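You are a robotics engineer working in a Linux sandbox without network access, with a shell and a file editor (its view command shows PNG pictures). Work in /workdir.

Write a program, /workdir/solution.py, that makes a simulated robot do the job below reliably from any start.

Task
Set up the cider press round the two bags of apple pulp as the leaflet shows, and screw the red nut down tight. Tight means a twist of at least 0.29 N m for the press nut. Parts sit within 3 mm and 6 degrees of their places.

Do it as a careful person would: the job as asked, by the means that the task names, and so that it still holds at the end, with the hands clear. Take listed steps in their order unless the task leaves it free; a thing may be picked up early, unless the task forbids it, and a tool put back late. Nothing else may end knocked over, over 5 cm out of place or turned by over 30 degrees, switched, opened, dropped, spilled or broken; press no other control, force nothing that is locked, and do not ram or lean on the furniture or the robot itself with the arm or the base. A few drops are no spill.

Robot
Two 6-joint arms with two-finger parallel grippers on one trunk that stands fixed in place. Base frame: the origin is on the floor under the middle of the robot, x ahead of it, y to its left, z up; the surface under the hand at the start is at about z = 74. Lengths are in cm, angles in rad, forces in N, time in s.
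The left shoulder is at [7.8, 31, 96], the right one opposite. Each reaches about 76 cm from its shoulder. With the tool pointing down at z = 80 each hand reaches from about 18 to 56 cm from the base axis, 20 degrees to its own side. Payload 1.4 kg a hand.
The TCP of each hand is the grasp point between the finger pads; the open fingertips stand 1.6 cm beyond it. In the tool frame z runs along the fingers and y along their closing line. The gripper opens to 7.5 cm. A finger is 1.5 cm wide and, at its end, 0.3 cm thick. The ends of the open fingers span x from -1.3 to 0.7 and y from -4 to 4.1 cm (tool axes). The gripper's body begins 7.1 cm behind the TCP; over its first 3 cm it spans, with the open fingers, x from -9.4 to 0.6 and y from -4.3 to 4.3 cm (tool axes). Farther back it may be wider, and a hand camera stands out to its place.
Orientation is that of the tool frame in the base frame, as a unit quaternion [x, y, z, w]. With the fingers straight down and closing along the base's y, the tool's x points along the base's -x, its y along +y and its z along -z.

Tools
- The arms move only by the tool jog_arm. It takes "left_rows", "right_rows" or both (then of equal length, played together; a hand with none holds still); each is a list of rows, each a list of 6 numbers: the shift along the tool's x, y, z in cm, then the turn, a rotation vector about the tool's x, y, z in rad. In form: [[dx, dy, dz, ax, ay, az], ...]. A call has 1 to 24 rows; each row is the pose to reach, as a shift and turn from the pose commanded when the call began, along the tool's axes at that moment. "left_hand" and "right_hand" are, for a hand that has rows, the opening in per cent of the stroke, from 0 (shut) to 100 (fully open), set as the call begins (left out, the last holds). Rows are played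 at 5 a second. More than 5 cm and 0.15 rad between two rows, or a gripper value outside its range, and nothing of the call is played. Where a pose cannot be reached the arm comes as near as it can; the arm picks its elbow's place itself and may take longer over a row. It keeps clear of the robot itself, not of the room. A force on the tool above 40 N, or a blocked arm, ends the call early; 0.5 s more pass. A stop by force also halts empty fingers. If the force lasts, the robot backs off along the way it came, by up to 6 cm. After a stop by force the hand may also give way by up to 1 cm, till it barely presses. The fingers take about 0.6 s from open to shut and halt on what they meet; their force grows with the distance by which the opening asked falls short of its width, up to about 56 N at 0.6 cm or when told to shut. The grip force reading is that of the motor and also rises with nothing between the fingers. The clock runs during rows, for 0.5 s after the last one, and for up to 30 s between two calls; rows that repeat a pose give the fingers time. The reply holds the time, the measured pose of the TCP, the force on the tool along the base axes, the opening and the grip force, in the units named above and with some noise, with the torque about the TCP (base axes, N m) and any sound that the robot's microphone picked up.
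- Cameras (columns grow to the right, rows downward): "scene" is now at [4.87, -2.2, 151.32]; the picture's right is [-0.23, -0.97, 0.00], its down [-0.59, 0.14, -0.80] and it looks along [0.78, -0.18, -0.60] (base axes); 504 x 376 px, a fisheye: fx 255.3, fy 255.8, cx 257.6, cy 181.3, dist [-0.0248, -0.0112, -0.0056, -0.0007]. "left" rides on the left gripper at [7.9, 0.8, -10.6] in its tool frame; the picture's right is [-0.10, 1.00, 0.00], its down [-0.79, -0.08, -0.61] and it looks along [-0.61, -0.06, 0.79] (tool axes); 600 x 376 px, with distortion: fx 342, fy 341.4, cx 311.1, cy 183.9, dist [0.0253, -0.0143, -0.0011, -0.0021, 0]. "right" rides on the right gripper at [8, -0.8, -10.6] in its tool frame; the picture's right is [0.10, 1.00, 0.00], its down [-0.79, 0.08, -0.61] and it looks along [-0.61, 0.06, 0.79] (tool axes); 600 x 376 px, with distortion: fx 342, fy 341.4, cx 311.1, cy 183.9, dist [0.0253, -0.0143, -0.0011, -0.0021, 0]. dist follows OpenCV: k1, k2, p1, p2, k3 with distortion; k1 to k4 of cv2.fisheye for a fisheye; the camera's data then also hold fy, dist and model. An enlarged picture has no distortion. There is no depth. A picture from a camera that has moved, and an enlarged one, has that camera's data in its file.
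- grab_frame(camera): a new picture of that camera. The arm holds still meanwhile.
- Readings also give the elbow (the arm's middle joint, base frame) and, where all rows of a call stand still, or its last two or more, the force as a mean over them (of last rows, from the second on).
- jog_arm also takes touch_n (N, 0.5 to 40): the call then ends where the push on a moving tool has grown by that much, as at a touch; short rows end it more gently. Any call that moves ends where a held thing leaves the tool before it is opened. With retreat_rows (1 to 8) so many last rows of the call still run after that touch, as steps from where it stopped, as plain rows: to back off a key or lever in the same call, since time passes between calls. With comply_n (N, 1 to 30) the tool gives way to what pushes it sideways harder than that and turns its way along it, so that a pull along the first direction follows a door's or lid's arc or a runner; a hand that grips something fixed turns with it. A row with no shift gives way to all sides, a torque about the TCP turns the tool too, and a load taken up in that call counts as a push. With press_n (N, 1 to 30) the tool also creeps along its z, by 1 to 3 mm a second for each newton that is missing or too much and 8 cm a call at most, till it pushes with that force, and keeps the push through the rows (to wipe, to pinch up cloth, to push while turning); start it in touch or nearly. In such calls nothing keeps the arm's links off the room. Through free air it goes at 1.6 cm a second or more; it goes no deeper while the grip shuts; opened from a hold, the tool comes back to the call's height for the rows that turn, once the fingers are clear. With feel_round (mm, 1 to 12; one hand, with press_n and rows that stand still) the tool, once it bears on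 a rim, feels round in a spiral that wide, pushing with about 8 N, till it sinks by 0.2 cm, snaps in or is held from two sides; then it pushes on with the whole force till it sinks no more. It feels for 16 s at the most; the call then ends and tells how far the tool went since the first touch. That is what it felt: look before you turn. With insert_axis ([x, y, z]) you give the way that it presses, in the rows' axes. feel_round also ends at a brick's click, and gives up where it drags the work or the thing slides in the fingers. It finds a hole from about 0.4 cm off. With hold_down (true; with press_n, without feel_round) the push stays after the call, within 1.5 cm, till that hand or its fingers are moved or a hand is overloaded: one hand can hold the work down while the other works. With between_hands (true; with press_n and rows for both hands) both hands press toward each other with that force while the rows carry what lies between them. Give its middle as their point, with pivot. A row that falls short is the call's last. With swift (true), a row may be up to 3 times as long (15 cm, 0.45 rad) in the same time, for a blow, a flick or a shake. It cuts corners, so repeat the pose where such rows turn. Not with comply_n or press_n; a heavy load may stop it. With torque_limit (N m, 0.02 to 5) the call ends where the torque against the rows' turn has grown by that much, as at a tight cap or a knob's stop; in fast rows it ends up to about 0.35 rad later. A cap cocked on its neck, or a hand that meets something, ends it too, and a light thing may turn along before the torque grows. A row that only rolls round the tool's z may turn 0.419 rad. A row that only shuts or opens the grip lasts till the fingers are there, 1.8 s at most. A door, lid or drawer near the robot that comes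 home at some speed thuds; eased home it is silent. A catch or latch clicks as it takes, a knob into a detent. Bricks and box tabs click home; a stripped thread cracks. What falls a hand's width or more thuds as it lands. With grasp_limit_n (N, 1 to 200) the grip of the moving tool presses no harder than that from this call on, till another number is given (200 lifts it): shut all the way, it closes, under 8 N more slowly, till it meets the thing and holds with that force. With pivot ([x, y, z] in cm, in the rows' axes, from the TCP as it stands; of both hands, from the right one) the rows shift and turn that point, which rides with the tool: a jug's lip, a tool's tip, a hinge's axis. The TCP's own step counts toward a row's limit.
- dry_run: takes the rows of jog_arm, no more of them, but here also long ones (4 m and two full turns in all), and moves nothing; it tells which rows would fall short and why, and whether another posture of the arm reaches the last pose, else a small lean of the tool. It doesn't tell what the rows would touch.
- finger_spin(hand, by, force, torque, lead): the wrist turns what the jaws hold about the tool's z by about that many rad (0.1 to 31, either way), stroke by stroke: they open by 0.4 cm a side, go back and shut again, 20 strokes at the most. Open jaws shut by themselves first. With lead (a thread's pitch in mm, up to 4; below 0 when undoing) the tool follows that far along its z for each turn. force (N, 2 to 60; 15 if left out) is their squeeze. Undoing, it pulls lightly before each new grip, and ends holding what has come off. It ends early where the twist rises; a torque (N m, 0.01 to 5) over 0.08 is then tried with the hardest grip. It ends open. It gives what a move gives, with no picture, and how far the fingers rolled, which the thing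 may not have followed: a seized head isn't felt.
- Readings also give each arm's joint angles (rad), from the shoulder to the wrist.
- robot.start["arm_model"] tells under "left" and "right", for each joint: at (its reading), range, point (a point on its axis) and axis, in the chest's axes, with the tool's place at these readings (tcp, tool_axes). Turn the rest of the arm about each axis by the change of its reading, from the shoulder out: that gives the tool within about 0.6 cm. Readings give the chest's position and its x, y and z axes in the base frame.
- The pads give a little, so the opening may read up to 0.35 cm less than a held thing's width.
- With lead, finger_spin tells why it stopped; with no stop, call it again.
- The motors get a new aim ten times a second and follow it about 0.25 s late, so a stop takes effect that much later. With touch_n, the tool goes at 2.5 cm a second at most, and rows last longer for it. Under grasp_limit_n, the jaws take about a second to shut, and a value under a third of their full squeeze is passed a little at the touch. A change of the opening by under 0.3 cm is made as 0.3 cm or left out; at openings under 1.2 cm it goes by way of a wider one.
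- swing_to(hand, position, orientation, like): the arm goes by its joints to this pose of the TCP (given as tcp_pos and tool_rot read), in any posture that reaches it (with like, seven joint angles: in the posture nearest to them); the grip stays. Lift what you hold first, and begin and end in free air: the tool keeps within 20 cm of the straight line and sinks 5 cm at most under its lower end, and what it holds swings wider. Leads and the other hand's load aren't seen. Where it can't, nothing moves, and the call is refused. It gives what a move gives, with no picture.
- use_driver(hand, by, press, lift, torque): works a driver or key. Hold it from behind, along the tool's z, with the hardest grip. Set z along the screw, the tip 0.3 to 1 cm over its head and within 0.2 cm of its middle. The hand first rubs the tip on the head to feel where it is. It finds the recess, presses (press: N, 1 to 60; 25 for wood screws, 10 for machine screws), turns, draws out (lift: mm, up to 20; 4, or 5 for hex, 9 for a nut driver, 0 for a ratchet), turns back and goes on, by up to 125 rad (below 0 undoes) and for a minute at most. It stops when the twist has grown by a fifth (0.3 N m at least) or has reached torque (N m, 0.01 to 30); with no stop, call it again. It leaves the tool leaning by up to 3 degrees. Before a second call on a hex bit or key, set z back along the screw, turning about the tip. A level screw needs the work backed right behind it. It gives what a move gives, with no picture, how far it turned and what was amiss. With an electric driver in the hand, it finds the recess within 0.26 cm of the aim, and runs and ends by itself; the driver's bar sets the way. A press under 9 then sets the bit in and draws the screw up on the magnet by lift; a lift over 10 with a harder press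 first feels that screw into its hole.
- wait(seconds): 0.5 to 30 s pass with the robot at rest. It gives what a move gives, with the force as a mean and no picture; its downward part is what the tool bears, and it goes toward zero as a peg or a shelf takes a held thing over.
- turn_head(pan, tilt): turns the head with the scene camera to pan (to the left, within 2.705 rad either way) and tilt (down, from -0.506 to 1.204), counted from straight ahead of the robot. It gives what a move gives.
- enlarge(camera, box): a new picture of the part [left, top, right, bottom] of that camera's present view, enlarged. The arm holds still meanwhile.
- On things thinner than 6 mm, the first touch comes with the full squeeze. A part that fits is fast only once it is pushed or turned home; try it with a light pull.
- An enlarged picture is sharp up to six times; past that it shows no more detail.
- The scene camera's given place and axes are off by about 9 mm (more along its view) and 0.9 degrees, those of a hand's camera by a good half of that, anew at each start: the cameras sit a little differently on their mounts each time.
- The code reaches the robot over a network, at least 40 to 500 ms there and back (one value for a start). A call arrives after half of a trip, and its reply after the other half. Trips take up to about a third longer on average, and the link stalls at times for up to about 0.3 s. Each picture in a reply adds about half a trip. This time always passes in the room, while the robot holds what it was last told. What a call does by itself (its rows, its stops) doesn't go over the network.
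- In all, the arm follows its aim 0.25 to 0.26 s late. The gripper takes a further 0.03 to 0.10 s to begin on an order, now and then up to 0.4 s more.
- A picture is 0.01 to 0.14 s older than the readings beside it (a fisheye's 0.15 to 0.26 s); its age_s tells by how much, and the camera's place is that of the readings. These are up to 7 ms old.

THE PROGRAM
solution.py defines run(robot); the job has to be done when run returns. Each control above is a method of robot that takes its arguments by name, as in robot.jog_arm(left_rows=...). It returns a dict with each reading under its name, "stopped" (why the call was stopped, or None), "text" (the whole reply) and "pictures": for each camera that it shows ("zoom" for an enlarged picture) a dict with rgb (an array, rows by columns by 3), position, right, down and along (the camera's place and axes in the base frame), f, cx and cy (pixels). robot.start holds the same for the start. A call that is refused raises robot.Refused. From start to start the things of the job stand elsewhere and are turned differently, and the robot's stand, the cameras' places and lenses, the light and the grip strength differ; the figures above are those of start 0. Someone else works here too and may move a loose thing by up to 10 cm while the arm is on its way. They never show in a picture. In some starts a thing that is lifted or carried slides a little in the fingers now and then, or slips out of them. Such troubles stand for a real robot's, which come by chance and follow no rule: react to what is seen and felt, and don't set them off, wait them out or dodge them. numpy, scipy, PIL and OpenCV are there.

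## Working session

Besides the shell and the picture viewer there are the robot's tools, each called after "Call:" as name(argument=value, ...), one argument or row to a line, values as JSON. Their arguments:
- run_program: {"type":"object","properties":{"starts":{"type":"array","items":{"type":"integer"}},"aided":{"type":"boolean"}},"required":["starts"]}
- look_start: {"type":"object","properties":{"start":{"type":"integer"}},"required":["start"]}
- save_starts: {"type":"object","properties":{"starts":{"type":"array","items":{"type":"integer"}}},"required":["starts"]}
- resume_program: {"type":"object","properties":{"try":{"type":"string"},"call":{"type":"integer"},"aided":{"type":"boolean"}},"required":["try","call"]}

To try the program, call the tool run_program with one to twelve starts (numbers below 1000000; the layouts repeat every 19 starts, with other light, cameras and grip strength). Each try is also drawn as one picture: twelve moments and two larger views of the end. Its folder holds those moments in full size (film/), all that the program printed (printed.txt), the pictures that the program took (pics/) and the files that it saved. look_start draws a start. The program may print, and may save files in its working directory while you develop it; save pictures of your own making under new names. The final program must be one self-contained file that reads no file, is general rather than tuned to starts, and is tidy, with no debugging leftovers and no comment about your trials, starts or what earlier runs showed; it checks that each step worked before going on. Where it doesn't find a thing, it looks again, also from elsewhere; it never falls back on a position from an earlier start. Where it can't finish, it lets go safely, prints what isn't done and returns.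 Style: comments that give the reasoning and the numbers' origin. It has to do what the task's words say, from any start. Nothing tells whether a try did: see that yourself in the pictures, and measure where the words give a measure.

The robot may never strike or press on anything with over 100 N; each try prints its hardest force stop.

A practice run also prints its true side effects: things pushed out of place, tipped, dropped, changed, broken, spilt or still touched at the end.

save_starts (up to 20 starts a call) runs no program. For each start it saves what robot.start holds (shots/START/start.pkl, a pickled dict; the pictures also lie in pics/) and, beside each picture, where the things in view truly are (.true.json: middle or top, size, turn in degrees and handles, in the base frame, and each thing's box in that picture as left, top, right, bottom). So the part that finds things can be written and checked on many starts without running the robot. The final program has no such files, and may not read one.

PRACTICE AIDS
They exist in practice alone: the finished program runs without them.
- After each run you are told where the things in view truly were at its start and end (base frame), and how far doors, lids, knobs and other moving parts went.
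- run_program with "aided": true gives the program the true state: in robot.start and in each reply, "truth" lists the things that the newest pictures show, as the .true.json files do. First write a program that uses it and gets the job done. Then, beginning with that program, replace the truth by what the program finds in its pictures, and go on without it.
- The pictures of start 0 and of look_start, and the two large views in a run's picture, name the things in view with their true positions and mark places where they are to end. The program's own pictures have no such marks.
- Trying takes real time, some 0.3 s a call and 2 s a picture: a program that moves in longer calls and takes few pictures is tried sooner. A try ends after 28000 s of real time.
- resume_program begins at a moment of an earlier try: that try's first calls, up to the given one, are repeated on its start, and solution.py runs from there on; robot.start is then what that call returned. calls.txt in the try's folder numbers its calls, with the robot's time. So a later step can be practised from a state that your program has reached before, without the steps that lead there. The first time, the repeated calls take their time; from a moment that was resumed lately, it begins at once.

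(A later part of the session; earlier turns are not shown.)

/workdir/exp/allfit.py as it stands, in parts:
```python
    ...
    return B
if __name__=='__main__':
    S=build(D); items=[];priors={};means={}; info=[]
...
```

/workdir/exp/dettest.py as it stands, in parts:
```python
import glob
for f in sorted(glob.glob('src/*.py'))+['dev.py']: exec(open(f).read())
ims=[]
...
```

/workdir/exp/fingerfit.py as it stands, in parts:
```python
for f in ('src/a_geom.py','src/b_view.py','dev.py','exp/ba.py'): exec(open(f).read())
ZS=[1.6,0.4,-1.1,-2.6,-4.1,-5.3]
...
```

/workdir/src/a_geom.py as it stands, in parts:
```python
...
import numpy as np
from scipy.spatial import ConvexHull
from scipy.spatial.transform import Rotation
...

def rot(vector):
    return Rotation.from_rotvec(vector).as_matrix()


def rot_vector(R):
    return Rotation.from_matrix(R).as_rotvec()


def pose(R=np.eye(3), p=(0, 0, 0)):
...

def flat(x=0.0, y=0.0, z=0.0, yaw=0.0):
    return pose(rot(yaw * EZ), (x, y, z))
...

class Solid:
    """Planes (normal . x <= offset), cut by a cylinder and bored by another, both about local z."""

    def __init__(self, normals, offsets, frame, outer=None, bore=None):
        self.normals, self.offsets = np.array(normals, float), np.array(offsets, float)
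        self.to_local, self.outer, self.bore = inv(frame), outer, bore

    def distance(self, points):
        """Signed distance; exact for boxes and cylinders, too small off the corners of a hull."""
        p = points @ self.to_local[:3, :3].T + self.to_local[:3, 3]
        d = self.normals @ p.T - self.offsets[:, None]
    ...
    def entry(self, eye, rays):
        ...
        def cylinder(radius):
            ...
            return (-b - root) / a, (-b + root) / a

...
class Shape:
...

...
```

View /workdir/pics/m.png

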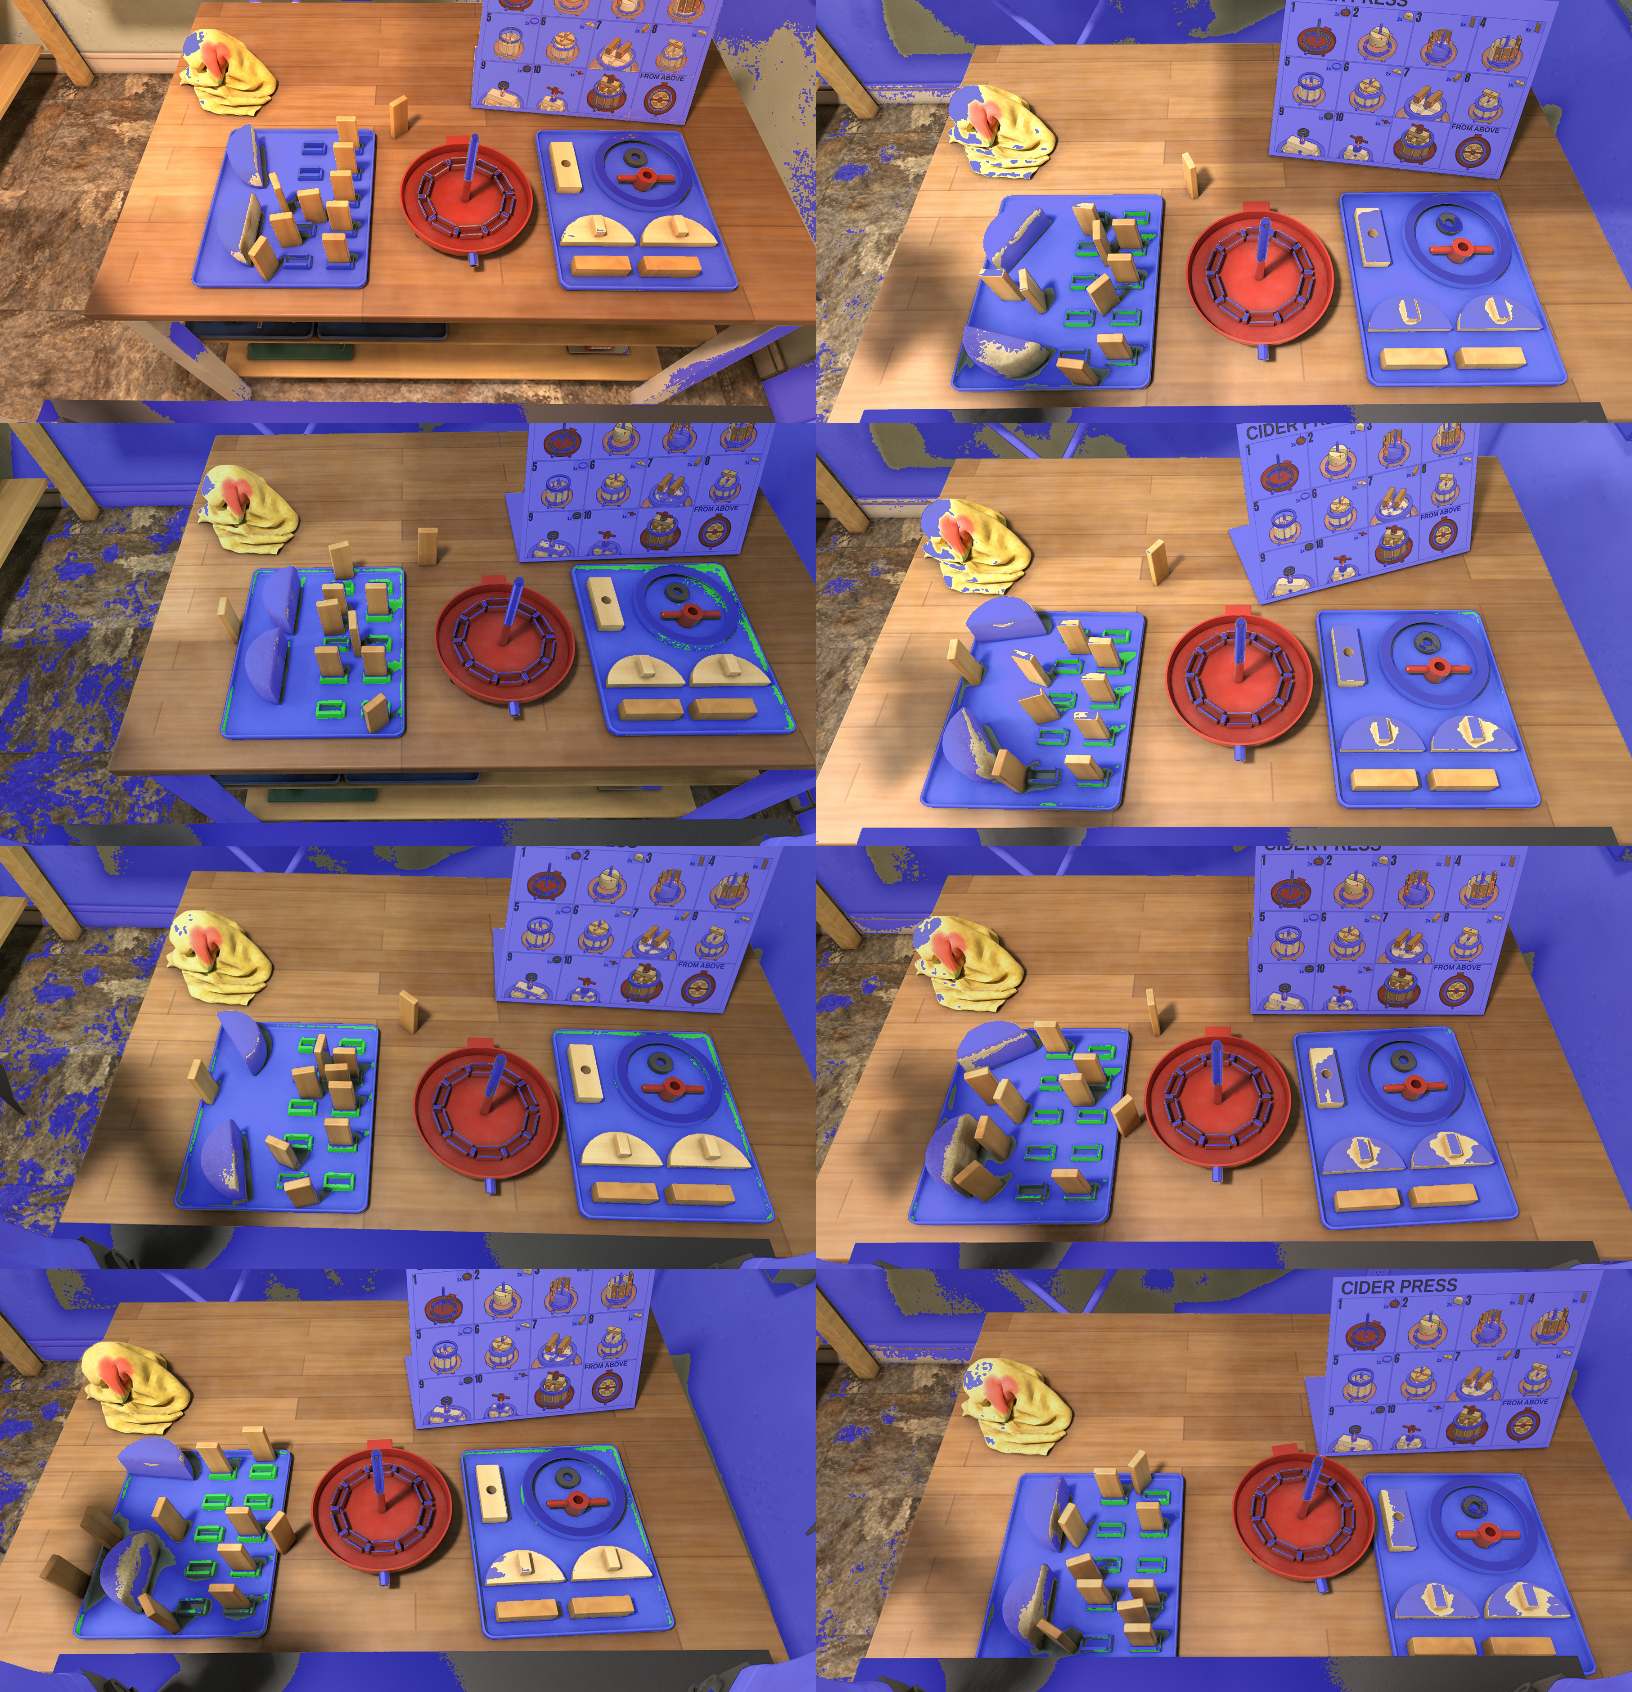

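```bash
cd /workdir; python3 - <<'E'
s=open('src/a_geom.py').read()
s=s.replace('''def rot(vector):
    return Rotation.from_rotvec(vector).as_matrix()


def rot_vector(R):
    return Rotation.from_matrix(R).as_rotvec()
''','''def rot(vector):
    shape = np.shape(vector)
    return Rotation.from_rotvec(np.reshape(vector, (-1, 3))).as_matrix().reshape(shape + (3,))


def rot_vector(R):
    return Rotation.from_matrix(R.reshape(-1, 3, 3)).as_rotvec().reshape(R.shape[:-1])
''')
s=s.replace('''def flat(x=0.0''','''def turned(about_x=0.0, about_y=0.0, about_z=0.0):
    """A turn by a rotation vector in degrees."""
    return pose(rot(rad([about_x, about_y, about_z])))


def flat(x=0.0''')
s=s.replace('''    def __init__(self, normals, offsets, frame, outer=None, bore=None):
        self.normals, self.offsets = np.array(normals, float), np.array(offsets, float)
        self.to_local, self.outer, self.bore = inv(frame), outer, bore
''','''    def __init__(self, normals, offsets, frame, bounds, outer=None, bore=None):
        self.normals, self.offsets = np.array(normals, float), np.array(offsets, float)
        self.to_local, self.outer, self.bore = inv(frame), outer, bore
        self.corners = apply(frame, np.array(list(itertools.product(*zip(*bounds)))))
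        self.low, self.high = self.corners.min(0), self.corners.max(0)
''')
s=s.replace("np.r_[high, -low], frame, bore=bore)","np.r_[high, -low], frame, (low, high), bore=bore)")
s=s.replace("Solid([EZ, -EZ], [z1, -z0], frame, r, bore)","Solid([EZ, -EZ], [z1, -z0], frame, ((-r, -r, z0), (r, r, z1)), r, bore)")
s=s.replace("Solid([EZ, -EZ, -EY], [z1, -z0, -chord], frame, r)","Solid([EZ, -EZ, -EY], [z1, -z0, -chord], frame, ((-r, chord, z0), (r, r, z1)), r)")
s=s.replace('''        planes = np.unique(ConvexHull(np.reshape(corners, (-1, 3))).equations.round(3), axis=0)
        self.solids.append(Solid(planes[:, :3], -planes[:, 3], np.eye(4)))
''','''        hull = ConvexHull(np.reshape(corners, (-1, 3)))
        planes = np.unique(hull.equations.round(3), axis=0)
        self.solids.append(Solid(planes[:, :3], -planes[:, 3], np.eye(4), (hull.min_bound, hull.max_bound)))
''')
s=s.replace("turned = np.roll(rings","following = np.roll(rings").replace("turned[1:] - rings[:-1], rings[1:] - turned[:-1]","following[1:] - rings[:-1], rings[1:] - following[:-1]").replace("rings[i, j], turned[i, j]","rings[i, j], following[i, j]")
s=s.replace('''        self.reach = reach
''','''        self.reach = reach
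        self.corners = np.vstack([solid.corners for solid in self.solids])
''')
s=s.replace('''    def distance(self, points):
        return np.min([solid.distance(points) for solid in self.solids], axis=0)
''','''    def distance(self, points, within=np.inf):
        """Signed distance of each point, as far as it is under `within`."""
        nearest = np.full(len(points), float(within))
        for solid in self.solids:
            near = in_box(points, solid.low - within, solid.high + within)
            nearest[near] = np.minimum(nearest[near], solid.distance(points[near]))
        return nearest
''')
s=s.replace('''class Solid:''','''def in_box(points, low, high):
    """The indices of the points in a box; heights are tested first, as they rule out most."""
    near = np.flatnonzero(points[:, 2] < high[2])
    return near[((points[near] > low) & (points[near] < high)).all(1)]


class Solid:''')
open('src/a_geom.py','w').write(s)

s=open('src/b_view.py').read()
a=s.index('def spread('); b=s.index('def search(')
s=s[:a]+'''def spread(shift_cm, turn_deg, T=np.eye(4), pivot=None):
    """A prior: how far a node may be off, along and about its own axes (one sigma).

    With the node's pose T in some frame given, the numbers are meant along that frame's
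    axes instead, and with a pivot, the turns are about that point of the frame.
    """
    sigmas = np.r_[np.ones(3) * shift_cm, rad(np.ones(3) * turn_deg)]
    motions = np.eye(6)
    if pivot is not None:
        motions[:3, 3:] = np.cross(np.eye(3), T[:3, 3] - pivot).T
    return (np.kron(np.eye(2), T[:3, :3].T) @ motions * sigmas)[:, sigmas > 0]


def root(covariance):
    """The spread that has this covariance."""
    values, vectors = np.linalg.eigh(covariance)
    return (vectors * np.sqrt(values.clip(0)))[:, values > 1e-10]


'''+s[b:]
open('src/b_view.py','w').write(s)
s=open('src/a_geom.py').read()
s=s.replace("            root = np.sqrt(np.maximum(b * b - a * (o[:2] @ o[:2] - radius ** 2), 0))\n            return (-b - root) / a, (-b + root) / a","            half = np.sqrt(np.maximum(b * b - a * (o[:2] @ o[:2] - radius ** 2), 0))\n            return (-b - half) / a, (-b + half) / a")
open('src/a_geom.py','w').write(s)

s=open('src/c_parts.py').read()
a=s.index('def lying(')
s=s[:a]+'''def surface_points(shape, spacing=0.45):
    """Points on a shape's edges, about evenly spread: they stand for it in clearance tests."""
    E = shape.edges
    points = E[:, :3] + unit(E[:, 6:9] + E[:, 9:12]) * E[:, 12:13]
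    return points[np.unique(np.rint(points / spacing), axis=0, return_index=True)[1]]


PAD = np.array([-0.3, 0.0, 0.9])    # the middle of the finger pads, in the tool's frame


def pinches(width, axis, sites, frames=(np.eye(4),)):
    """Grips that close along an axis of the part: the tool's pose on it, the width, and a cost.

    sites: where the pads' middle may lie, each with its cost. The fingers may come from all round.
    """
    grips = []
    for frame, (*site, cost), y, angle in itertools.product(frames, sites, (axis, -axis), rad(np.arange(0, 360, 12))):
        z = rot(angle * axis) @ -(EZ if abs(axis[2]) < 0.5 else EX)
        grips.append((frame @ pose(np.c_[np.cross(y, z), y, z], site) @ shift(*-PAD), width, cost))
    return grips


def ring(step):
    return [turned(about_z=angle) for angle in np.arange(0, 360, step)]


class Kind:
    """What is known of one sort of part.

    colour: which of a view's colour masks its pixels pass.
    rests: the ways it can lie, the usual one first, each with the angle after which it looks the same again.
    alike: the turns that leave it as it is.
    squeeze: the grip force for it, N.
    hollow: whether one looks through it at its middle.
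    sunk: the level up to which a holder may hide it while it stands.
    """

    def __init__(self, name, count, shape, colour, rests, alike=(np.eye(4),), grips=(),
                 squeeze=200, hollow=False, sunk=None):
        self.name, self.count, self.shape, self.colour = name, count, shape, colour
        self.rests = [(shift(z=height) @ turned(*turn), period) for turn, height, period in rests]
        self.alike, self.squeeze, self.hollow, self.sunk = np.array(alike), squeeze, hollow, sunk
        self.points = surface_points(shape)
        if grips:
            self.grips, self.widths, self.costs = map(np.array, zip(*grips))


UPRIGHT, ON_FRONT, ON_SIDE, UPSIDE_DOWN = (0, 0, 0), (90, 0, 0), (0, 90, 0), (180, 0, 0)
BOX_TURNS = [np.eye(4), turned(180, 0, 0), turned(0, 180, 0), turned(0, 0, 180)]
BOTH_ENDS = [np.eye(4), turned(0, 0, 180)]

PAN = Kind("pan", 1, pan_shape(), "red", [], hollow=True)
BAG = Kind("bag", 2, bag_shape(), "pale", [(UPRIGHT, 3.25, 360), (ON_FRONT, 2.4, 180)],
           [np.eye(4), turned(0, 180, 0)], squeeze=20,
           grips=[grip for x, width in ((0, 4.85), (1.2, 4.8), (2.2, 4.6), (3.0, 4.3))
                  for grip in pinches(width, EY, [(x, width / 2 - 2.4, 0.9, 0.5 * x)], [np.eye(4), turned(0, 180, 0)])
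                  + pinches(width, EY, [(-x, width / 2 - 2.4, 0.9, 0.5 * x)], [np.eye(4), turned(0, 180, 0)])])
STAVE = Kind("stave", 10, box_shape((3.45, 1.2, 9.0), 0.15), "wood",
             [(UPRIGHT, 4.5, 180), (ON_FRONT, 0.6, 180), (ON_SIDE, 1.725, 180)], BOX_TURNS,
             pinches(1.2, EY, [(0, 0, 3.2, 0), (-0.8, 0, 3.6, 0.5), (0.8, 0, 3.6, 0.5)], BOX_TURNS[:2])
             + pinches(3.45, EX, [(0, 0, 3.4, 1.0), (0, 0, 3.9, 1.5), (0, 0.35, 2.8, 2), (0, -0.35, 2.8, 2)],
                       BOX_TURNS[:2]),
             sunk=TRAY + 1.4)
HOOP = Kind("hoop", 1, hoop_shape(), "grey", [(UPRIGHT, 0.9, 1)], ring(20),
            pinches(1.56, EY, [(0, 7.67, 0.6, 0)], ring(20)), hollow=True)
BOARD = Kind("half board", 2, board_shape(), "pale", [(UPRIGHT, 0.75, 360)],
             grips=pinches(1.62, EX, [(0, 0, 1.85, 0), (0, -0.9, 1.85, 0.4), (0, 0.9, 1.85, 0.6)])
             + pinches(3.42, EY, [(0, 0, 1.85, 0.8)]))
BLOCK = Kind("block", 2, box_shape((2.4, 8.57, 3.0), 0.08), "wood",
             [(UPRIGHT, 1.5, 180), (ON_SIDE, 1.2, 180)], BOX_TURNS,
             pinches(2.4, EX, [(0, y, z, 0.2 * y + z - 0.4) for y in (0, 2, 3.3) for z in (0.4, 1.1)], BOX_TURNS)
             + pinches(3.0, EZ, [(0, y, 0, 1.0) for y in (-3, 0, 3)]))
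CROSS = Kind("drilled block", 1, box_shape((10.4, 4.04, 2.15), bore=0.785), "pale",
             [(UPRIGHT, 1.075, 180), (ON_FRONT, 2.02, 180)], BOX_TURNS,
             pinches(4.04, EY, [(x, 0, 0.15, 0.3 * x) for x in (0, 2.2, 4.0)], BOX_TURNS)
             + pinches(2.15, EZ, [(x, 0, 0, 1.0) for x in (-3, 3)]), hollow=True)
WASHER = Kind("washer", 1, Shape(0.2).cylinder(1.98, -0.465, 0.465, bore=0.78).finish(2.1), "grey",
              [(UPRIGHT, 0.465, 1)], ring(20), pinches(3.96, EY, [(0, 0, 0.45, 0), (0, 0, 0.6, 0.5)], ring(20)[:9]),
              hollow=True)
NUT = Kind("nut", 1, nut_shape(), "red", [(UPRIGHT, 1.38, 180)], ring(20),
           pinches(3.32, EY, [(0, 0, 0.2, 0)]), hollow=True)
KINDS = (HOOP, BAG, BOARD, CROSS, BLOCK, STAVE, NUT, WASHER)


class Place:
    """Where a part is to go, in the frame of `base`.

    way_in: offsets in the place's own axes, by which the part comes to stand just over its seat.
    """

    def __init__(self, kind, T, way_in, base=None):
        self.kind, self.T, self.way_in, self.base, self.thing = kind, T, way_in, base, None

    @property
    def world(self):
        return self.T if self.base is None else self.base.world @ self.T


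def leaflet_steps(pan):
    """The leaflet's steps 2 to 10, each a list of places; step 1 is the pan itself.

    Each height is that of the part below plus half the part's own.
    """
    def places(kind, angles, x, y, z, *way_in):
        return [Place(kind, turned(about_z=angle) @ shift(x, y, z), way_in, pan) for angle in angles]

    def over_spindle(kind, z, half):
        gap_to_top = SPINDLE_TOP + half - z
        return places(kind, [0], 0, 0, z, (0, 0, gap_to_top + 1.5), (0, 0, gap_to_top + 0.35))

    def staves(first):
        return places(STAVE, first + 36 * np.arange(5), 0, SLOT_RING, 7.5, (0, 2.0, 3.6), (0, 0, 2.25))

    return [places(BAG, (0, 180), 0, 3.4, 6.25, (0, 1.5, 3.8), (0, 0, 2.5)),
            staves(0), staves(180),
            places(HOOP, [0], 0, 0, 11.4, (0, 0, 10.8), (0, 0, 2.1)),
            places(BOARD, (0, 180), 0, 3.52, 10.25, (0, 1.5, 4.4), (0, 0, 3.3)),
            places(BLOCK, (0, 180), 2.8, 0, 12.5, (0.7, 0, 3.4), (0, 0, 2.2)),
            over_spindle(CROSS, 15.08, 1.075), over_spindle(WASHER, 16.62, 0.465), over_spindle(NUT, 21.0, 1.38)]
'''
open('src/c_parts.py','w').write(s)
E
cat > src/e_arm.py <<'E'


# --------------------------------------------------------------------------
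# The arms. Link lengths and joint ranges are those of robot.start["arm_model"];
# the gripper's form is fitted to pictures of it.
# --------------------------------------------------------------------------

LINKS = np.array([26.4, 25.22, 7.4])        # upper arm, forearm, wrist
ELBOW_BEND = 0.2403                         # the elbow's reading with the arm straight
WRIST_POINT = np.array([-4.4, 0, -16.62])   # where the last two axes meet, in the tool's frame
DOWN = np.diag([-1.0, 1.0, -1.0])
# The elbow stays bent: in a straighter arm the force reckoned from the motors runs wild.
RANGES = np.array([[-2.58, 3.02], [-1.536, 2.059], [0.58, 3.054], [-1.536, 1.536], [0.035, 3.107], [-2.059, 2.059]])
STROKE = 7.5

# A finger's sections from the tip back: z, the far and the near x, the inner face's y at both, the outer y
FINGER = np.array([[1.59, -0.44, 0.61, 0.0, 0.0, 0.267], [0.4, -1.54, 0.61, 0.0, 0.0, 0.479],
                   [-1.1, -2.91, 0.61, 0.084, 0.03, 0.745], [-2.6, -4.25, 0.61, 0.174, 0.047, 1.35],
                   [-4.1, -6.45, 0.61, 0.44, 0.13, 2.01], [-5.3, -9.3, 0.78, 0.2, 0.22, 2.29]])


def finger_shape(side):
    s = Shape(0.15)
    z, far, near, inner_far, inner_near, outer = FINGER.T
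    rings = np.transpose([[far, side * inner_far, z], [near, side * inner_near, z],
                          [near, side * outer, z], [far, side * outer, z]], (2, 0, 1))
    for a, b in zip(rings, rings[1:]):
        s.hull([a, b])
        back, flank = unit(np.cross(EY, b[0] - a[0])), unit(np.cross(EX, b[2] - a[2]))
        s.line(a[0], b[0], -side * EY, back * np.sign(back[2]))
        s.line(a[1], b[1], -side * EY, EX, crease=False)
        s.line(a[2], b[2], flank * np.sign(side * flank[1]), EX, crease=False)
    s.line(*rings[0, :2], -side * EY, EZ)
    s.line(*rings[0, 1:3], EX, EZ)
    return s.hull(list(itertools.product((-9.4, 0.7), (0.2 * side, 2.4 * side), (-5.3, -7.1)))).finish(13)


def finger_balls():
    """Balls (x, y, z, radius) that fill a finger."""
    balls = []
    for z in np.r_[1.45:-2.7:-0.55, -3.2:-6.5:-1.0]:
        _, far, near, inner, _, outer = (np.interp(-z, -FINGER[:, 0], column) for column in FINGER.T)
        r = (outer - inner) / 2
        xs = np.linspace(far + 0.6 * r, near - 0.8 * r, int((near - far) / max(0.55, 1.3 * r)) + 2)
        balls += [(x, inner + r, z, r + 0.05 * (1.45 - z)) for x in xs]     # more margin away from the tip
    return np.array(balls)


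FINGER_SHAPES = {side: finger_shape(side) for side in (1, -1)}
PALM_SHAPE = Shape().box((-9.4, -4.3, -8.7), (0.7, 4.3, -6.2), edges=None).finish(14)
FINGER_BALLS = finger_balls()
CAMERA_BALL = (8.9, 0, -12.0, 2.9)
# Palm, motor, camera stalk and camera, each with about 0.5 cm of margin
BODY_BALLS = np.array([(x, y, -7.5, 1.9) for x in np.linspace(-8.4, -0.4, 6) for y in np.linspace(-3.2, 3.2, 5)]
                      + [(-4.4, 0, z, 3.5) for z in (-10.5, -13)] + [(-8.4, y, -9.7, 1.9) for y in (-2.5, 0, 2.5)]
                      + [(x, y, -12.2, 1.1) for x in np.arange(-0.5, 7, 1.2) for y in (-1, 1)] + [CAMERA_BALL])


def gripper_balls(width):
    finger = FINGER_BALLS + [0, width / 2, 0, 0]
    return np.vstack([finger, finger * [1, -1, 1, 1], BODY_BALLS])


def shoulder(side):
    return np.array([6.0, 30.0 * side, 96.0])


def arm_points(side, q):
    """The elbow, the forearm's end and the wrist point."""
    slopes = np.cumsum(q[..., 1:4] + [0, -ELBOW_BEND, ELBOW_BEND], axis=-1)[..., None]
    points = 2 * EX + np.cumsum(LINKS[:, None] * (np.sin(slopes) * EX + np.cos(slopes) * EZ), axis=-2)
    return apply(pose(rot(-side * q[..., :1] * EZ), shoulder(side)), points)


def forward(side, q):
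    """The tool's pose for joint angles (the six real ones of the seven that are read)."""
    R = rot(-side * q[..., :1] * EZ) @ rot((q[..., 1:4].sum(-1, keepdims=True) - np.pi) * EY) \
        @ rot(side * (q[..., 4:5] - np.pi / 2) * EX) @ DOWN @ rot(-side * q[..., 5:] * EZ)
    return pose(R, arm_points(side, q)[..., 2, :] - R @ WRIST_POINT)


def inverse(side, T):
    """Joint angles for a tool pose; out of reach, the elbow comes out straight, and so out of range."""
    wrist = T[..., :3, 3] + T[..., :3, :3] @ WRIST_POINT - shoulder(side)
    azimuth = np.arctan2(wrist[..., 1], wrist[..., 0])
    R = rot(-azimuth[..., None] * EZ) @ T[..., :3, :3]
    slope = np.arctan2(R[..., 0, 2], R[..., 2, 2]) % (2 * np.pi)
    ahead = np.sin(slope)[..., None] * R[..., 2, :] - np.cos(slope)[..., None] * R[..., 0, :]
    r = np.hypot(wrist[..., 0], wrist[..., 1]) - 2 - LINKS[2] * np.sin(slope)
    z = wrist[..., 2] - LINKS[2] * np.cos(slope)
    upper, fore = LINKS[:2]
    bend = np.arccos(((r * r + z * z - upper ** 2 - fore ** 2) / (2 * upper * fore)).clip(-1, 1))
    lift = np.arctan2(r, z) - np.arctan2(fore * np.sin(bend), upper + fore * np.cos(bend))
    return np.stack([-side * azimuth, lift, bend + ELBOW_BEND, slope - lift - bend - ELBOW_BEND,
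                     np.pi / 2 + side * np.arcsin(R[..., 1, 2].clip(-1, 1)),
                     -side * np.arctan2(ahead[..., 1], -ahead[..., 0])], -1)


def slack(q):
    """How far the nearest joint is from the end of its range."""
    return np.minimum(q - RANGES[:, 0], RANGES[:, 1] - q).min(-1)


def tool_pose(p, yaw=0.0, pitch=0.0, roll=0.0):
    """The fingers down, then rolled sideways, pitched forward and turned left (degrees)."""
    return shift(*p) @ turned(0, 0, yaw) @ turned(0, -pitch, 0) @ turned(roll, 0, 0) @ pose(DOWN)


class Trouble(Exception):
    """A step didn't go as it should."""


class Errors:
    """How the true tool differs from the one that is read; a Kalman filter learns it from pictures.

    The state: an offset for each joint, its sag for each cm of lever, the arm's pose
    in the scene camera's world, and a small rest that holds only near where it was seen.
    """

    SIGMAS = np.r_[0.02, 0.025, 0.03, 0.05, 0.05, 0.05, 0, 4e-4, 6e-4, 2e-3, 2e-3, 2e-3,
                   0.9, 0.9, 0.6, 0.006, 0.006, 0.016, 0.12, 0.12, 0.12, 0.004, 0.004, 0.004]
    MIDDLE = shift(40, 0, TABLE)

    def __init__(self, side):
        self.side, self.state, self.covariance = side, np.zeros(24), np.diag(self.SIGMAS ** 2)

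    def offsets(self, q, state):
        nudged = q[..., None, :] + 1e-3 * np.r_[np.zeros((1, 6)), np.eye(6)]
        heights = forward(self.side, nudged)[..., 2, :] @ [-3, 0, -9, 1]    # of the gripper's middle
        return state[..., :6] + state[..., 6:12] * (heights[..., 1:] - heights[..., :1]) / 1e-3

    def base(self, state):
        return self.MIDDLE @ from_row(state[..., 12:18]) @ inv(self.MIDDLE)

    def true_pose(self, q, state=None):
        state = self.state if state is None else state
        return self.base(state) @ forward(self.side, q + self.offsets(q, state)) @ from_row(state[..., 18:])

    def joints_for(self, T):
        """The readings at which the tool truly is at T."""
        q = inverse(self.side, inv(self.base(self.state)) @ T @ inv(from_row(self.state[18:])))
        return q - self.offsets(q, self.state)

    def fade(self, distance, angle):
        keep = np.r_[np.ones(18), np.full(6, np.exp(-distance / 20 - angle / 0.8))]
        self.state = self.state * keep
        self.covariance = self.covariance * np.outer(keep, keep) + np.diag((1 - keep ** 2) * self.SIGMAS ** 2)

    def prior(self, q):
        """The covariance of the tool's pose, and how that pose follows the state."""
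        J = to_row(inv(self.true_pose(q)) @ self.true_pose(q, self.state + 1e-5 * np.eye(24))).T / 1e-5
        return J @ self.covariance @ J.T + np.diag(np.r_[np.full(3, 0.03), np.full(3, 0.0015)] ** 2), J

    def learn(self, q, T, covariance):
        """Takes in a fit of the tool's pose that was made under this filter's prior."""
        before, J = self.prior(q)
        gain = self.covariance @ J.T @ np.linalg.inv(before)
        self.covariance = self.covariance - gain @ (before - covariance) @ gain.T
        expected, start = self.true_pose(q), self.state
        wanted = J @ gain @ to_row(inv(expected) @ T)
        self.state = start + gain @ to_row(inv(expected) @ T)
        # A large first step isn't quite linear; the rest of it is made up.
        self.state += gain @ (wanted - to_row(inv(expected) @ self.true_pose(q)))


class Arm:
    """One arm: where its hand truly is, and moves to true poses."""

    def __init__(self, robot, name):
        self.robot, self.name, self.side = robot, name, 1 if name == "left" else -1
        self.errors, self.hand, self.held = Errors(self.side), Node(np.eye(4)), None
        self.fingers = [Node(np.eye(4), self.hand, FINGER_SHAPES[side]) for side in (1, -1)]
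        self.parts = self.fingers + [Node(np.eye(4), self.hand, PALM_SHAPE)]
        self.read = None
        self.take_in(robot.start)
        self.camera = Node(inv(self.read) @ camera_pose(robot.start["pictures"][name]), self.hand)
        self.aim = self.read            # the pose last commanded, from which rows count
        self.trim = np.zeros(6)         # what the command is ahead by, against friction and load
        self.rest = self.errors.joints_for(tool_pose((22, 47 * self.side, 100), yaw=45 * self.side))

    def take_in(self, reply):
        def reading(key):
            return np.array(reply[f"{self.name}_{key}"], float)

        read = pose(Rotation.from_quat(reading("tool_rot")).as_matrix(), reading("tcp_pos"))
        if self.read is not None:
            self.errors.fade(*gap(self.read, read))
        self.read, self.q, self.reply = read, inverse(self.side, read), reply
        self.width, self.force = float(reading("gripper_width")), reading("force")
        self.hand.T = self.errors.true_pose(self.q)
        for finger, side in zip(self.fingers, (1, -1)):
            finger.T = shift(y=side * self.width / 2)

    def command(self, q):
        T = forward(self.side, q)
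        return pose(rot(self.trim[3:]) @ T[..., :3, :3], T[..., :3, 3] + self.trim[:3])

    def jog(self, poses, opening=None, **options):
        """Plays commanded poses as rows. A stop is Trouble, unless the options ask for stops."""
        if opening is not None:
            options[f"{self.name}_hand"] = float(np.clip(100 * opening / STROKE, 0, 100))
        rows = to_row(inv(self.aim) @ np.array(poses))
        self.take_in(self.robot.jog_arm(**{f"{self.name}_rows": rows.tolist()}, **options))
        stopped = self.reply["stopped"]
        self.aim = self.read if stopped else poses[-1]
        if stopped and not {"touch_n", "torque_limit", "press_n"} & set(options):
            raise Trouble(f"the {self.name} arm was stopped: {stopped}")

    def follow(self, path, speed=3.0, opening=None):
        """Goes through joint angles at up to `speed` cm a row, easing in and out so that the arm doesn't swing."""
        corners = np.vstack([inverse(self.side, self.untrimmed_aim()), path])
        along = np.linspace(0, len(corners) - 1, 24 * len(corners))
        dense = np.column_stack([np.interp(along, np.arange(len(corners)), joint) for joint in corners.T])
        T = forward(self.side, dense)
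        distance, angle = gap(T[:-1], T[1:])
        effort = np.r_[0, np.cumsum(np.maximum(distance / speed, angle / min(0.11, 0.06 * speed)) + 1e-9)]
        marks = np.linspace(0, effort[-1], int(effort[-1] / 17) + 2)
        for first, last in zip(marks, marks[1:]):
            count = int(last - first + min(5, 1.5 + 1.5 * np.sqrt((last - first) * speed)))
            pace = np.minimum(np.minimum(np.arange(count) + 0.5, count - np.arange(count) - 0.5), 4)
            at = first + (last - first) * np.cumsum(pace) / pace.sum()
            self.jog(self.command(np.column_stack([np.interp(at, effort, joint) for joint in dense.T])), opening)
            opening = None

    def untrimmed_aim(self):
        return pose(rot(-self.trim[3:]) @ self.aim[:3, :3], self.aim[:3, 3] - self.trim[:3])

    def move(self, T, speed=0.8):
        """A straight move to a true pose."""
        distance, angle = gap(self.hand.T, T)
        count = int(distance / 1.5 + angle / 0.1) + 1
        path = self.errors.joints_for(between(self.hand.T, T, (np.arange(count) + 1) / count))
        if slack(path).min() < 0:
            raise Trouble(f"the {self.name} arm can't reach there")
        self.follow(path, speed)

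    def miss(self, T, point):
        """What the hand lacks to T: the shift of a point of it and the turn, along the world's axes."""
        return np.r_[(T - self.hand.T)[:3] @ np.r_[point, 1], rot_vector(T[:3, :3] @ self.hand.T[:3, :3].T)]

    def settle(self, T, within=0.1, point=PAD, tries=5):
        """Trims the command until a point of the hand is where it would be at T; heights count half."""
        for _ in range(tries):
            miss = self.miss(T, point)
            askew = np.linalg.norm(miss[3:]) > 0.017
            if np.linalg.norm(miss[:3] * [1, 1, 0.5]) < within and not askew:
                break
            self.trim += self.miss(T, np.zeros(3)) if askew else np.r_[miss[:3], 0, 0, 0]
            self.trim = self.trim.clip(-np.repeat([2.0, 0.08], 3), np.repeat([2.0, 0.08], 3))
            self.follow([self.errors.joints_for(T)], 0.4)

    def grip(self, opening, force=200):
        self.jog([self.aim], opening, grasp_limit_n=force)
E
cat > src/f_plan.py <<'E'


# --------------------------------------------------------------------------
# Planning: which hand takes a part how, and by which way it goes
# --------------------------------------------------------------------------

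FAR = 3.0       # clearances beyond this are all as good
GAPE = 1.5      # by how much the fingers open wider than what they are to take
LET_GO = 0.7    # and than what they let go of
# The plate on which the arms stand juts out over the table.
BASE_PLATE = Node(np.eye(4), shape=Shape().box((-20, -40, 70), (15.5, 40, 90), edges=None).finish(120))


def clearance(arm, T, width, bodies, load=None):
    """For each tool pose, the least gap between the bodies and the arm with its load."""
    balls = gripper_balls(width)
    if load:
        points = apply(load.T, load.kind.points)
        balls = np.vstack([balls, np.c_[points, np.zeros(len(points))]])
    elbow, forearm, wrist = np.moveaxis(arm_points(arm.side, inverse(arm.side, T)), 1, 0)
    links = np.stack([wrist] + [forearm + k * (elbow - forearm) for k in (0, 0.15, 0.3, 0.5)], 1)
    points = np.concatenate([apply(T, balls[:, :3]), links], 1).reshape(-1, 3)
    radii = np.tile(np.r_[balls[:, 3], np.full(5, 4.5)], len(T))
    # Only the fingertips may come close to the table, as trays have rims and holders.
    gaps = points[:, 2] - radii - TABLE - np.where(radii > 0.45, 1.6, 0)
    for body in bodies:
        corners = apply(body.world, body.shape.corners)
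        for group, radius in ((radii <= 1, 1), (radii > 1, 4.5)):
            near = in_box(points, corners.min(0) - FAR - radius, corners.max(0) + FAR + radius)
            near = near[group[near]]
            found = body.shape.distance(apply(inv(body.world), points[near]), FAR + radius)
            gaps[near] = np.minimum(gaps[near], found - radii[near])
    # The camera on its stalk can also meet the arm's own forearm.
    camera = T[:, :3] @ np.r_[CAMERA_BALL[:3], 1]
    own = np.linalg.norm(links[:, 1:] - camera[:, None], axis=-1).min(1) - 7.5
    return np.minimum(np.minimum(gaps.reshape(len(T), -1).min(1), 3 * own), FAR)


def backed_off(T, distance):
    """The tool drawn back, half along its fingers and half upward."""
    return pose(T[..., :3, :3], T[..., :3, 3] + distance * unit(EZ - T[..., :3, 2]))


def raised(T, height):
    return shift(z=height) @ T


def stand_off(kind):
    """How far back the fingertips are well clear of a part that they are to take."""
    return 5.5 if kind in (BAG, STAVE) else 4.5


def rate(arm, ways, widths, bodies, least=0.1):
    """The cost of each of several ways (lists of tool poses); infinite where one can't be gone."""
    room = slack(arm.errors.joints_for(ways)).min(1)
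    cost = np.where(room > 0.05, 6 * np.maximum(0.3 - room, 0), np.inf)
    lean = np.degrees(np.arccos(-ways[:, 0, 2, 2].clip(-1, 1)))
    cost += np.where(lean < 75, (lean / 45) ** 2, np.inf)
    for width in np.unique(widths):
        chosen = np.flatnonzero(np.isfinite(cost) & (widths == width))
        if len(chosen):
            free = clearance(arm, ways[chosen].reshape(-1, 4, 4), width, bodies).reshape(len(chosen), -1).min(1)
            cost[chosen] += np.where(free > least, 3 * np.maximum(0.8 - free, 0), np.inf)
    return cost


def pick_costs(arm, thing, bodies):
    """The cost of each grip on a thing where it lies."""
    kind = thing.kind
    T = thing.world @ kind.grips
    cost, down = np.full(len(T), np.inf), T[:, 2, 2] < -0.25
    T = T[down]
    ways = np.stack([backed_off(T, k * stand_off(kind)) for k in (0, 0.25, 0.6, 1)] + [raised(T, 3)], 1)
    cost[down] = kind.costs[down] + rate(arm, ways, np.minimum(kind.widths[down] + GAPE, STROKE), bodies)
    return cost


def way_to(place, T):
    """The tool's poses on the way into a place and out again; T is its pose in the place's frame."""
    way_in = [place.world @ shift(*offset) @ T for offset in place.way_in]
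    seated = place.world @ T
    halves = [(a + b) / 2 for a, b in zip(way_in, way_in[1:] + [seated])]
    return np.stack([seated] + way_in + halves + [backed_off(seated, k * stand_off(place.kind)) for k in (0.4, 1)], -3)


def put_costs(arm, place, bodies, wanted):
    """For each wanted grip, the cost of setting the part into a place, and the best of the part's like turns."""
    kind = place.kind
    cost, turns = np.full(len(kind.grips), np.inf), np.zeros(len(kind.grips), int)
    T = kind.alike[:, None] @ kind.grips[wanted]
    down = (place.world @ T)[..., 2, 2] < -0.25
    if down.any():
        # A round part has the same few poses over and over; each is rated once.
        widths = np.broadcast_to(kind.widths[wanted], down.shape)[down]
        _, first, same = np.unique(np.c_[T[down].reshape(-1, 16), widths].round(3) + 0.0, axis=0,
                                   return_index=True, return_inverse=True)
        costs = np.full(down.shape, np.inf)
        costs[down] = rate(arm, way_to(place, T[down][first]), widths[first] + LET_GO, bodies)[same.ravel()]
        cost[wanted], turns[wanted] = costs.min(0), costs.argmin(0)
    return cost, turns


def find_path(arm, goal, width, bodies, seed=0):
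    """Joint angles that lead to the goal's: the shortest way over random poses between, checked lazily."""
    rng = np.random.default_rng(seed)
    ends = np.array([arm.q, goal])
    end_poses = arm.errors.true_pose(ends)
    end_room = clearance(arm, end_poses, width, bodies, arm.held)

    def free(q):
        # Fast moves stray by a centimetre, so they keep 2 cm clear; less will do near the slow ends.
        T = arm.errors.true_pose(q)
        distance, angle = gap(T[:, None], end_poses)
        needed = (end_room - 0.15 + 0.2 * (distance + 8 * angle)).min(1).clip(max=2.0 / (1 + seed))
        return clearance(arm, T, width, bodies, arm.held) > needed

    def passable(a, b):
        count = int(length(a, b) / 1.2) + 2
        return free(a + np.outer(np.arange(1, count) / count, b - a)).all()

    def length(a, b):
        return np.linalg.norm((a - b) * [40, 40, 30, 18, 18, 10], axis=-1)     # each joint's usual lever

    if passable(*ends):
        return ends[1:]
    count = 200 * (1 + seed)
    T = arm.errors.true_pose(ends[0] + np.outer(rng.uniform(-0.3, 1.3, count).clip(0, 1), ends[1] - ends[0]))
    wander = rng.normal(size=(count, 6)) * [4, 4, 4, 0.1, 0.1, 0.2] * rng.uniform(0.1, 1.5 + seed, (count, 1))
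    T = pose(rot(wander[:, 3:]) @ T[:, :3, :3], T[:, :3, 3] + wander[:, :3] + np.outer(rng.uniform(0, 12, count), EZ))
    upward = np.array([raised(end, height) for end in end_poses for height in (2, 4, 7, 10)])
    nodes = arm.errors.joints_for(np.r_[upward, T])
    nodes = nodes[slack(nodes) > 0.05]
    nodes = np.r_[ends, nodes[free(nodes)][:count // 3]]
    costs = length(nodes[:, None], nodes) + 6.0     # a corner costs as much as 6 cm
    costs[0, 1], checked = np.inf, set()
    for _ in range(150):
        before = dijkstra(costs, indices=0, return_predecessors=True)[1]
        if before[1] < 0:
            break
        route = [1]
        while route[0]:
            route.insert(0, before[route[0]])
        for a, b in zip(route, route[1:]):
            if (a, b) not in checked and not passable(nodes[a], nodes[b]):
                costs[a, b] = costs[b, a] = np.inf
                break
            checked.add((a, b))
        else:
            return nodes[route[1:]]
    if seed < 2:
        return find_path(arm, goal, width, bodies, seed + 1)
    raise Trouble(f"no free way for the {arm.name} arm")
E
sed -i 's/^from scipy.spatial import ConvexHull/from scipy.sparse.csgraph import dijkstra\nfrom scipy.spatial import ConvexHull/' src/a_geom.py
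cat > exp/feas.py <<'E'
import glob,types
for f in sorted(glob.glob('src/*.py'))+['dev.py']: exec(open(f).read())
# parts on the right tray relative to the hoop, measured from a panorama
try: REL=pickle.load(open('data/rel.pkl','rb'))
except Exception:
    P,L=pano(26); v=View(P,Node(camera_pose(P))); pan=find_pan(v,level_camera=True); DEBUG=0
    F=detect(v,{k:k.count for k in (HOOP,BOARD,BLOCK,CROSS,NUT,WASHER)},[pan]); h=[f for f in F if f.kind is HOOP][0]
    REL=[(f.kind.name,shift(*-h.T[:3,3]*[1,1,0])@f.T) for f in F]; pickle.dump(REL,open('data/rel.pkl','wb'))
def world(n):
    T=true_nodes(n); pan=[t for t in T if t.kind is PAN][0]; h=[t for t in T if t.kind is HOOP][0]
    things=[t for t in T if t.kind in (STAVE,BAG)]+[Node(shift(*h.T[:2,3])@X,kind=[k for k in KINDS if k.name==name][0]) for name,X in REL]
    rb=types.SimpleNamespace(start=pickle.load(open(f'shots/{n%19}/start.pkl','rb')))
    return pan,things,[Arm(rb,'left'),Arm(rb,'right')]
if __name__=='__main__':
  for n in [int(a) for a in sys.argv[1:]]:
    pan,things,arms=world(n); t0=time.time(); out=[]; loose=list(things)
    for step in leaflet_steps(pan):
        todo=list(step)
        while todo:
            bodies=[pan,BASE_PLATE]+things; kind=todo[0].kind; opts=[]
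            for arm in arms:
                pc={t:pick_costs(arm,t,bodies) for t in loose if t.kind is kind}
                if not pc: continue
                wanted=np.isfinite(list(pc.values())).any(0)
                if not wanted.any(): continue
                for p in todo[:1]:
                    c,turns=put_costs(arm,p,bodies,wanted)
                    opts+=[((c+x).min(),t,p,arm,(c+x).argmin(),turns) for t,x in pc.items()]
            p=todo.pop(0)
            if not opts or not np.isfinite(min(o[0] for o in opts)):
                t=[t for t in loose if t.kind is kind]
                canput=[np.isfinite(put_costs(a,p,bodies,np.ones(len(kind.grips),bool))[0]).any() for a in arms]
                out.append('%s:NO(pick %d put %d)'%(kind.name[:3],bool(opts),any(canput))); t=t[0] if t else None
            else:
                c,t,p,arm,g,turns=min(opts,key=lambda o:o[0]); out.append('%s%s%.1f'%(kind.name[:2] if kind is not STAVE else '',arm.name[0].upper(),c))
            if t: loose.remove(t); t.T=p.world
    print(n,pan.T[:2,3].round(),'%.0fs'%(time.time()-t0),' '.join(out),flush=True)
E
export OMP_NUM_THREADS=1 OPENBLAS_NUM_THREADS=1; python3 exp/feas.py 0 && (python3 exp/feas.py 1 2 3 4 5 6 7 8 9 > /tmp/a.txt & python3 exp/feas.py 10 11 12 13 14 15 16 17 18 > /tmp/b.txt; wait); cat /tmp/a.txt /tmp/b.txt
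```

```text
0 [ 51. -10.] 19s bag:NO(pick 1 put 1) bag:NO(pick 1 put 1) sta:NO(pick 1 put 0) L3.1 R2.1 L2.4 R4.4 L2.1 L2.4 R7.2 sta:NO(pick 1 put 1) sta:NO(pick 1 put 1) hoo:NO(pick 1 put 0) hal:NO(pick 1 put 0) hal:NO(pick 1 put 1) blR4.9 blR7.2 drR3.4 waR5.0 nuR1.8
1 [48. -0.] 23s bag:NO(pick 1 put 1) bag:NO(pick 1 put 1) L3.5 L1.7 L1.1 L0.7 L0.7 L0.7 L2.0 sta:NO(pick 1 put 1) sta:NO(pick 1 put 1) sta:NO(pick 1 put 1) hoo:NO(pick 1 put 0) hal:NO(pick 1 put 0) hal:NO(pick 1 put 1) blL4.9 blR6.1 drR2.3 waR4.6 nuR1.6
2 [ 38. -14.] 32s bag:NO(pick 1 put 1) bag:NO(pick 1 put 1) R0.6 R0.3 R0.7 R0.9 L1.4 L1.7 R1.4 R2.1 R2.7 R1.5 hoo:NO(pick 1 put 0) haR1.5 hal:NO(pick 1 put 1) blR3.5 blR3.9 drR0.5 waR2.3 nuR0.6
3 [57.  0.] 18s bag:NO(pick 1 put 0) bag:NO(pick 1 put 1) sta:NO(pick 1 put 0) L3.6 L2.1 L1.8 R3.6 L3.8 L2.1 sta:NO(pick 1 put 1) sta:NO(pick 1 put 1) sta:NO(pick 1 put 1) hoo:NO(pick 1 put 0) hal:NO(pick 1 put 0) hal:NO(pick 1 put 1) blR4.9 blo:NO(pick 1 put 1) dri:NO(pick 1 put 1) was:NO(pick 1 put 1) nut:NO(pick 1 put 1)
4 [37. -4.] 30s bag:NO(pick 1 put 1) baL4.2 R0.9 L0.7 L0.7 L0.7 L0.3 L0.7 L0.7 L1.4 R5.0 sta:NO(pick 1 put 1) hoo:NO(pick 1 put 0) haR2.4 hal:NO(pick 1 put 1) blR4.1 blL5.4 drR0.7 waR2.3 nuR0.9
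5 [57. -8.] 20s bag:NO(pick 1 put 1) bag:NO(pick 1 put 0) R1.4 R2.6 R2.5 R2.8 sta:NO(pick 1 put 1) sta:NO(pick 1 put 0) sta:NO(pick 1 put 0) L3.1 L3.1 L6.1 hoo:NO(pick 1 put 0) hal:NO(pick 1 put 1) hal:NO(pick 1 put 0) blR4.9 blR6.0 dri:NO(pick 1 put 1) was:NO(pick 1 put 1) nuR1.8
6 [43.  4.] 24s bag:NO(pick 1 put 1) baL6.5 L1.5 L0.7 L0.7 L0.7 L0.3 L0.3 L0.9 L0.7 L2.6 sta:NO(pick 1 put 1) hoo:NO(pick 1 put 0) hal:NO(pick 1 put 0) hal:NO(pick 1 put 1) blL4.9 blR4.9 drR2.0 waR4.2 nuR1.4
7 [ 46. -15.] 23s baL6.2 bag:NO(pick 1 put 1) R1.2 L2.5 R1.4 L1.7 R2.1 L2.1 L2.7 R6.1 sta:NO(pick 1 put 1) sta:NO(pick 1 put 1) hoo:NO(pick 1 put 0) haR3.8 hal:NO(pick 1 put 1) blR4.9 blR6.8 drR1.6 waR3.8 nuR0.9
8 [40. -1.] 31s bag:NO(pick 1 put 1) bag:NO(pick 1 put 1) R1.4 L0.7 L0.7 L0.7 L0.3 L0.5 L0.7 L1.4 L3.5 sta:NO(pick 1 put 1) hoo:NO(pick 1 put 0) haR4.5 hal:NO(pick 1 put 1) blL4.9 blL5.1 drR1.0 waR2.8 nuR0.9
9 [46. -3.] 38s bag:NO(pick 1 put 1) bag:NO(pick 1 put 1) L3.8 L1.5 L1.3 L0.7 L1.2 L1.0 L1.6 L2.5 sta:NO(pick 1 put 1) R5.2 hoo:NO(pick 1 put 0) hal:NO(pick 1 put 0) hal:NO(pick 1 put 1) blR5.2 blR5.5 drR2.0 waR3.8 nuR0.9
10 [53. -6.] 22s bag:NO(pick 1 put 1) bag:NO(pick 1 put 1) sta:NO(pick 1 put 0) L3.1 L2.1 L2.1 R3.6 L2.1 L4.6 L3.9 sta:NO(pick 1 put 1) sta:NO(pick 1 put 1) hoo:NO(pick 1 put 0) hal:NO(pick 1 put 0) hal:NO(pick 1 put 1) blR4.9 blL4.9 dri:NO(pick 1 put 1) waR5.0 nuR1.6
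11 [ 46. -11.] 26s bag:NO(pick 1 put 1) bag:NO(pick 1 put 1) R3.8 L2.1 L1.4 R0.7 L2.9 L2.1 L4.7 R6.2 sta:NO(pick 1 put 1) sta:NO(pick 1 put 1) hoo:NO(pick 1 put 0) hal:NO(pick 1 put 0) hal:NO(pick 1 put 1) blR4.9 blR7.8 drR1.7 waR3.9 nuR0.9
12 [ 36. -11.] 30s bag:NO(pick 1 put 1) bag:NO(pick 1 put 1) R0.7 R0.8 L0.7 L0.7 L0.7 L1.7 L2.4 L2.7 R5.2 sta:NO(pick 1 put 1) hoo:NO(pick 1 put 0) haR1.5 hal:NO(pick 1 put 1) blR3.5 blR3.9 drR0.5 waR2.2 nuR0.6
13 [ 52. -16.] 19s bag:NO(pick 1 put 1) bag:NO(pick 1 put 1) R5.1 L4.4 R2.1 R2.1 R5.5 L3.7 L3.7 R6.7 sta:NO(pick 1 put 1) sta:NO(pick 1 put 1) hoo:NO(pick 1 put 0) hal:NO(pick 1 put 0) hal:NO(pick 1 put 1) blR4.9 blR6.2 drR2.7 waR5.0 nuR1.9
14 [39.  1.] 32s bag:NO(pick 1 put 1) bag:NO(pick 0 put 1) L1.4 L0.7 L0.7 L0.7 L0.3 L0.3 L0.7 L0.7 L2.1 sta:NO(pick 1 put 1) hoo:NO(pick 1 put 0) hal:NO(pick 1 put 1) hal:NO(pick 1 put 1) blL4.9 blR4.9 drR1.0 waR2.8 nuR0.9
15 [42. -8.] 24s bag:NO(pick 1 put 1) bag:NO(pick 1 put 1) R0.7 L1.4 R1.5 R2.1 R5.1 L4.3 L1.7 L1.4 L1.3 sta:NO(pick 0 put 1) hoR0.7 hal:NO(pick 1 put 1) haR3.6 blL4.9 blR4.9 drR1.0 waR2.6 nuR0.9
16 [40.  5.] 30s bag:NO(pick 1 put 1) bag:NO(pick 1 put 1) L1.4 L0.7 L0.7 L0.7 L0.3 L0.3 L0.7 L0.7 L1.5 sta:NO(pick 1 put 1) hoo:NO(pick 1 put 0) hal:NO(pick 1 put 1) hal:NO(pick 1 put 1) blL4.9 blR4.9 drR1.4 waR3.6 nuR0.9
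17 [40. -2.] 36s baL4.4 bag:NO(pick 1 put 1) R1.4 L1.4 L0.7 L0.7 L0.3 L0.7 L0.7 L1.4 L3.7 sta:NO(pick 1 put 1) hoo:NO(pick 1 put 0) haR4.1 hal:NO(pick 1 put 1) blR5.4 blR5.8 drR1.0 waR3.0 nuR0.9
18 [32. -9.] 49s bag:NO(pick 1 put 1) bag:NO(pick 1 put 1) L1.4 L0.7 L0.7 L0.3 L0.3 L0.7 R2.2 R0.7 R3.2 sta:NO(pick 1 put 1) hoo:NO(pick 1 put 0) haR1.2 hal:NO(pick 1 put 1) blR3.3 blo:NO(pick 0 put 1) drR0.4 waR2.0 nuR0.5
```

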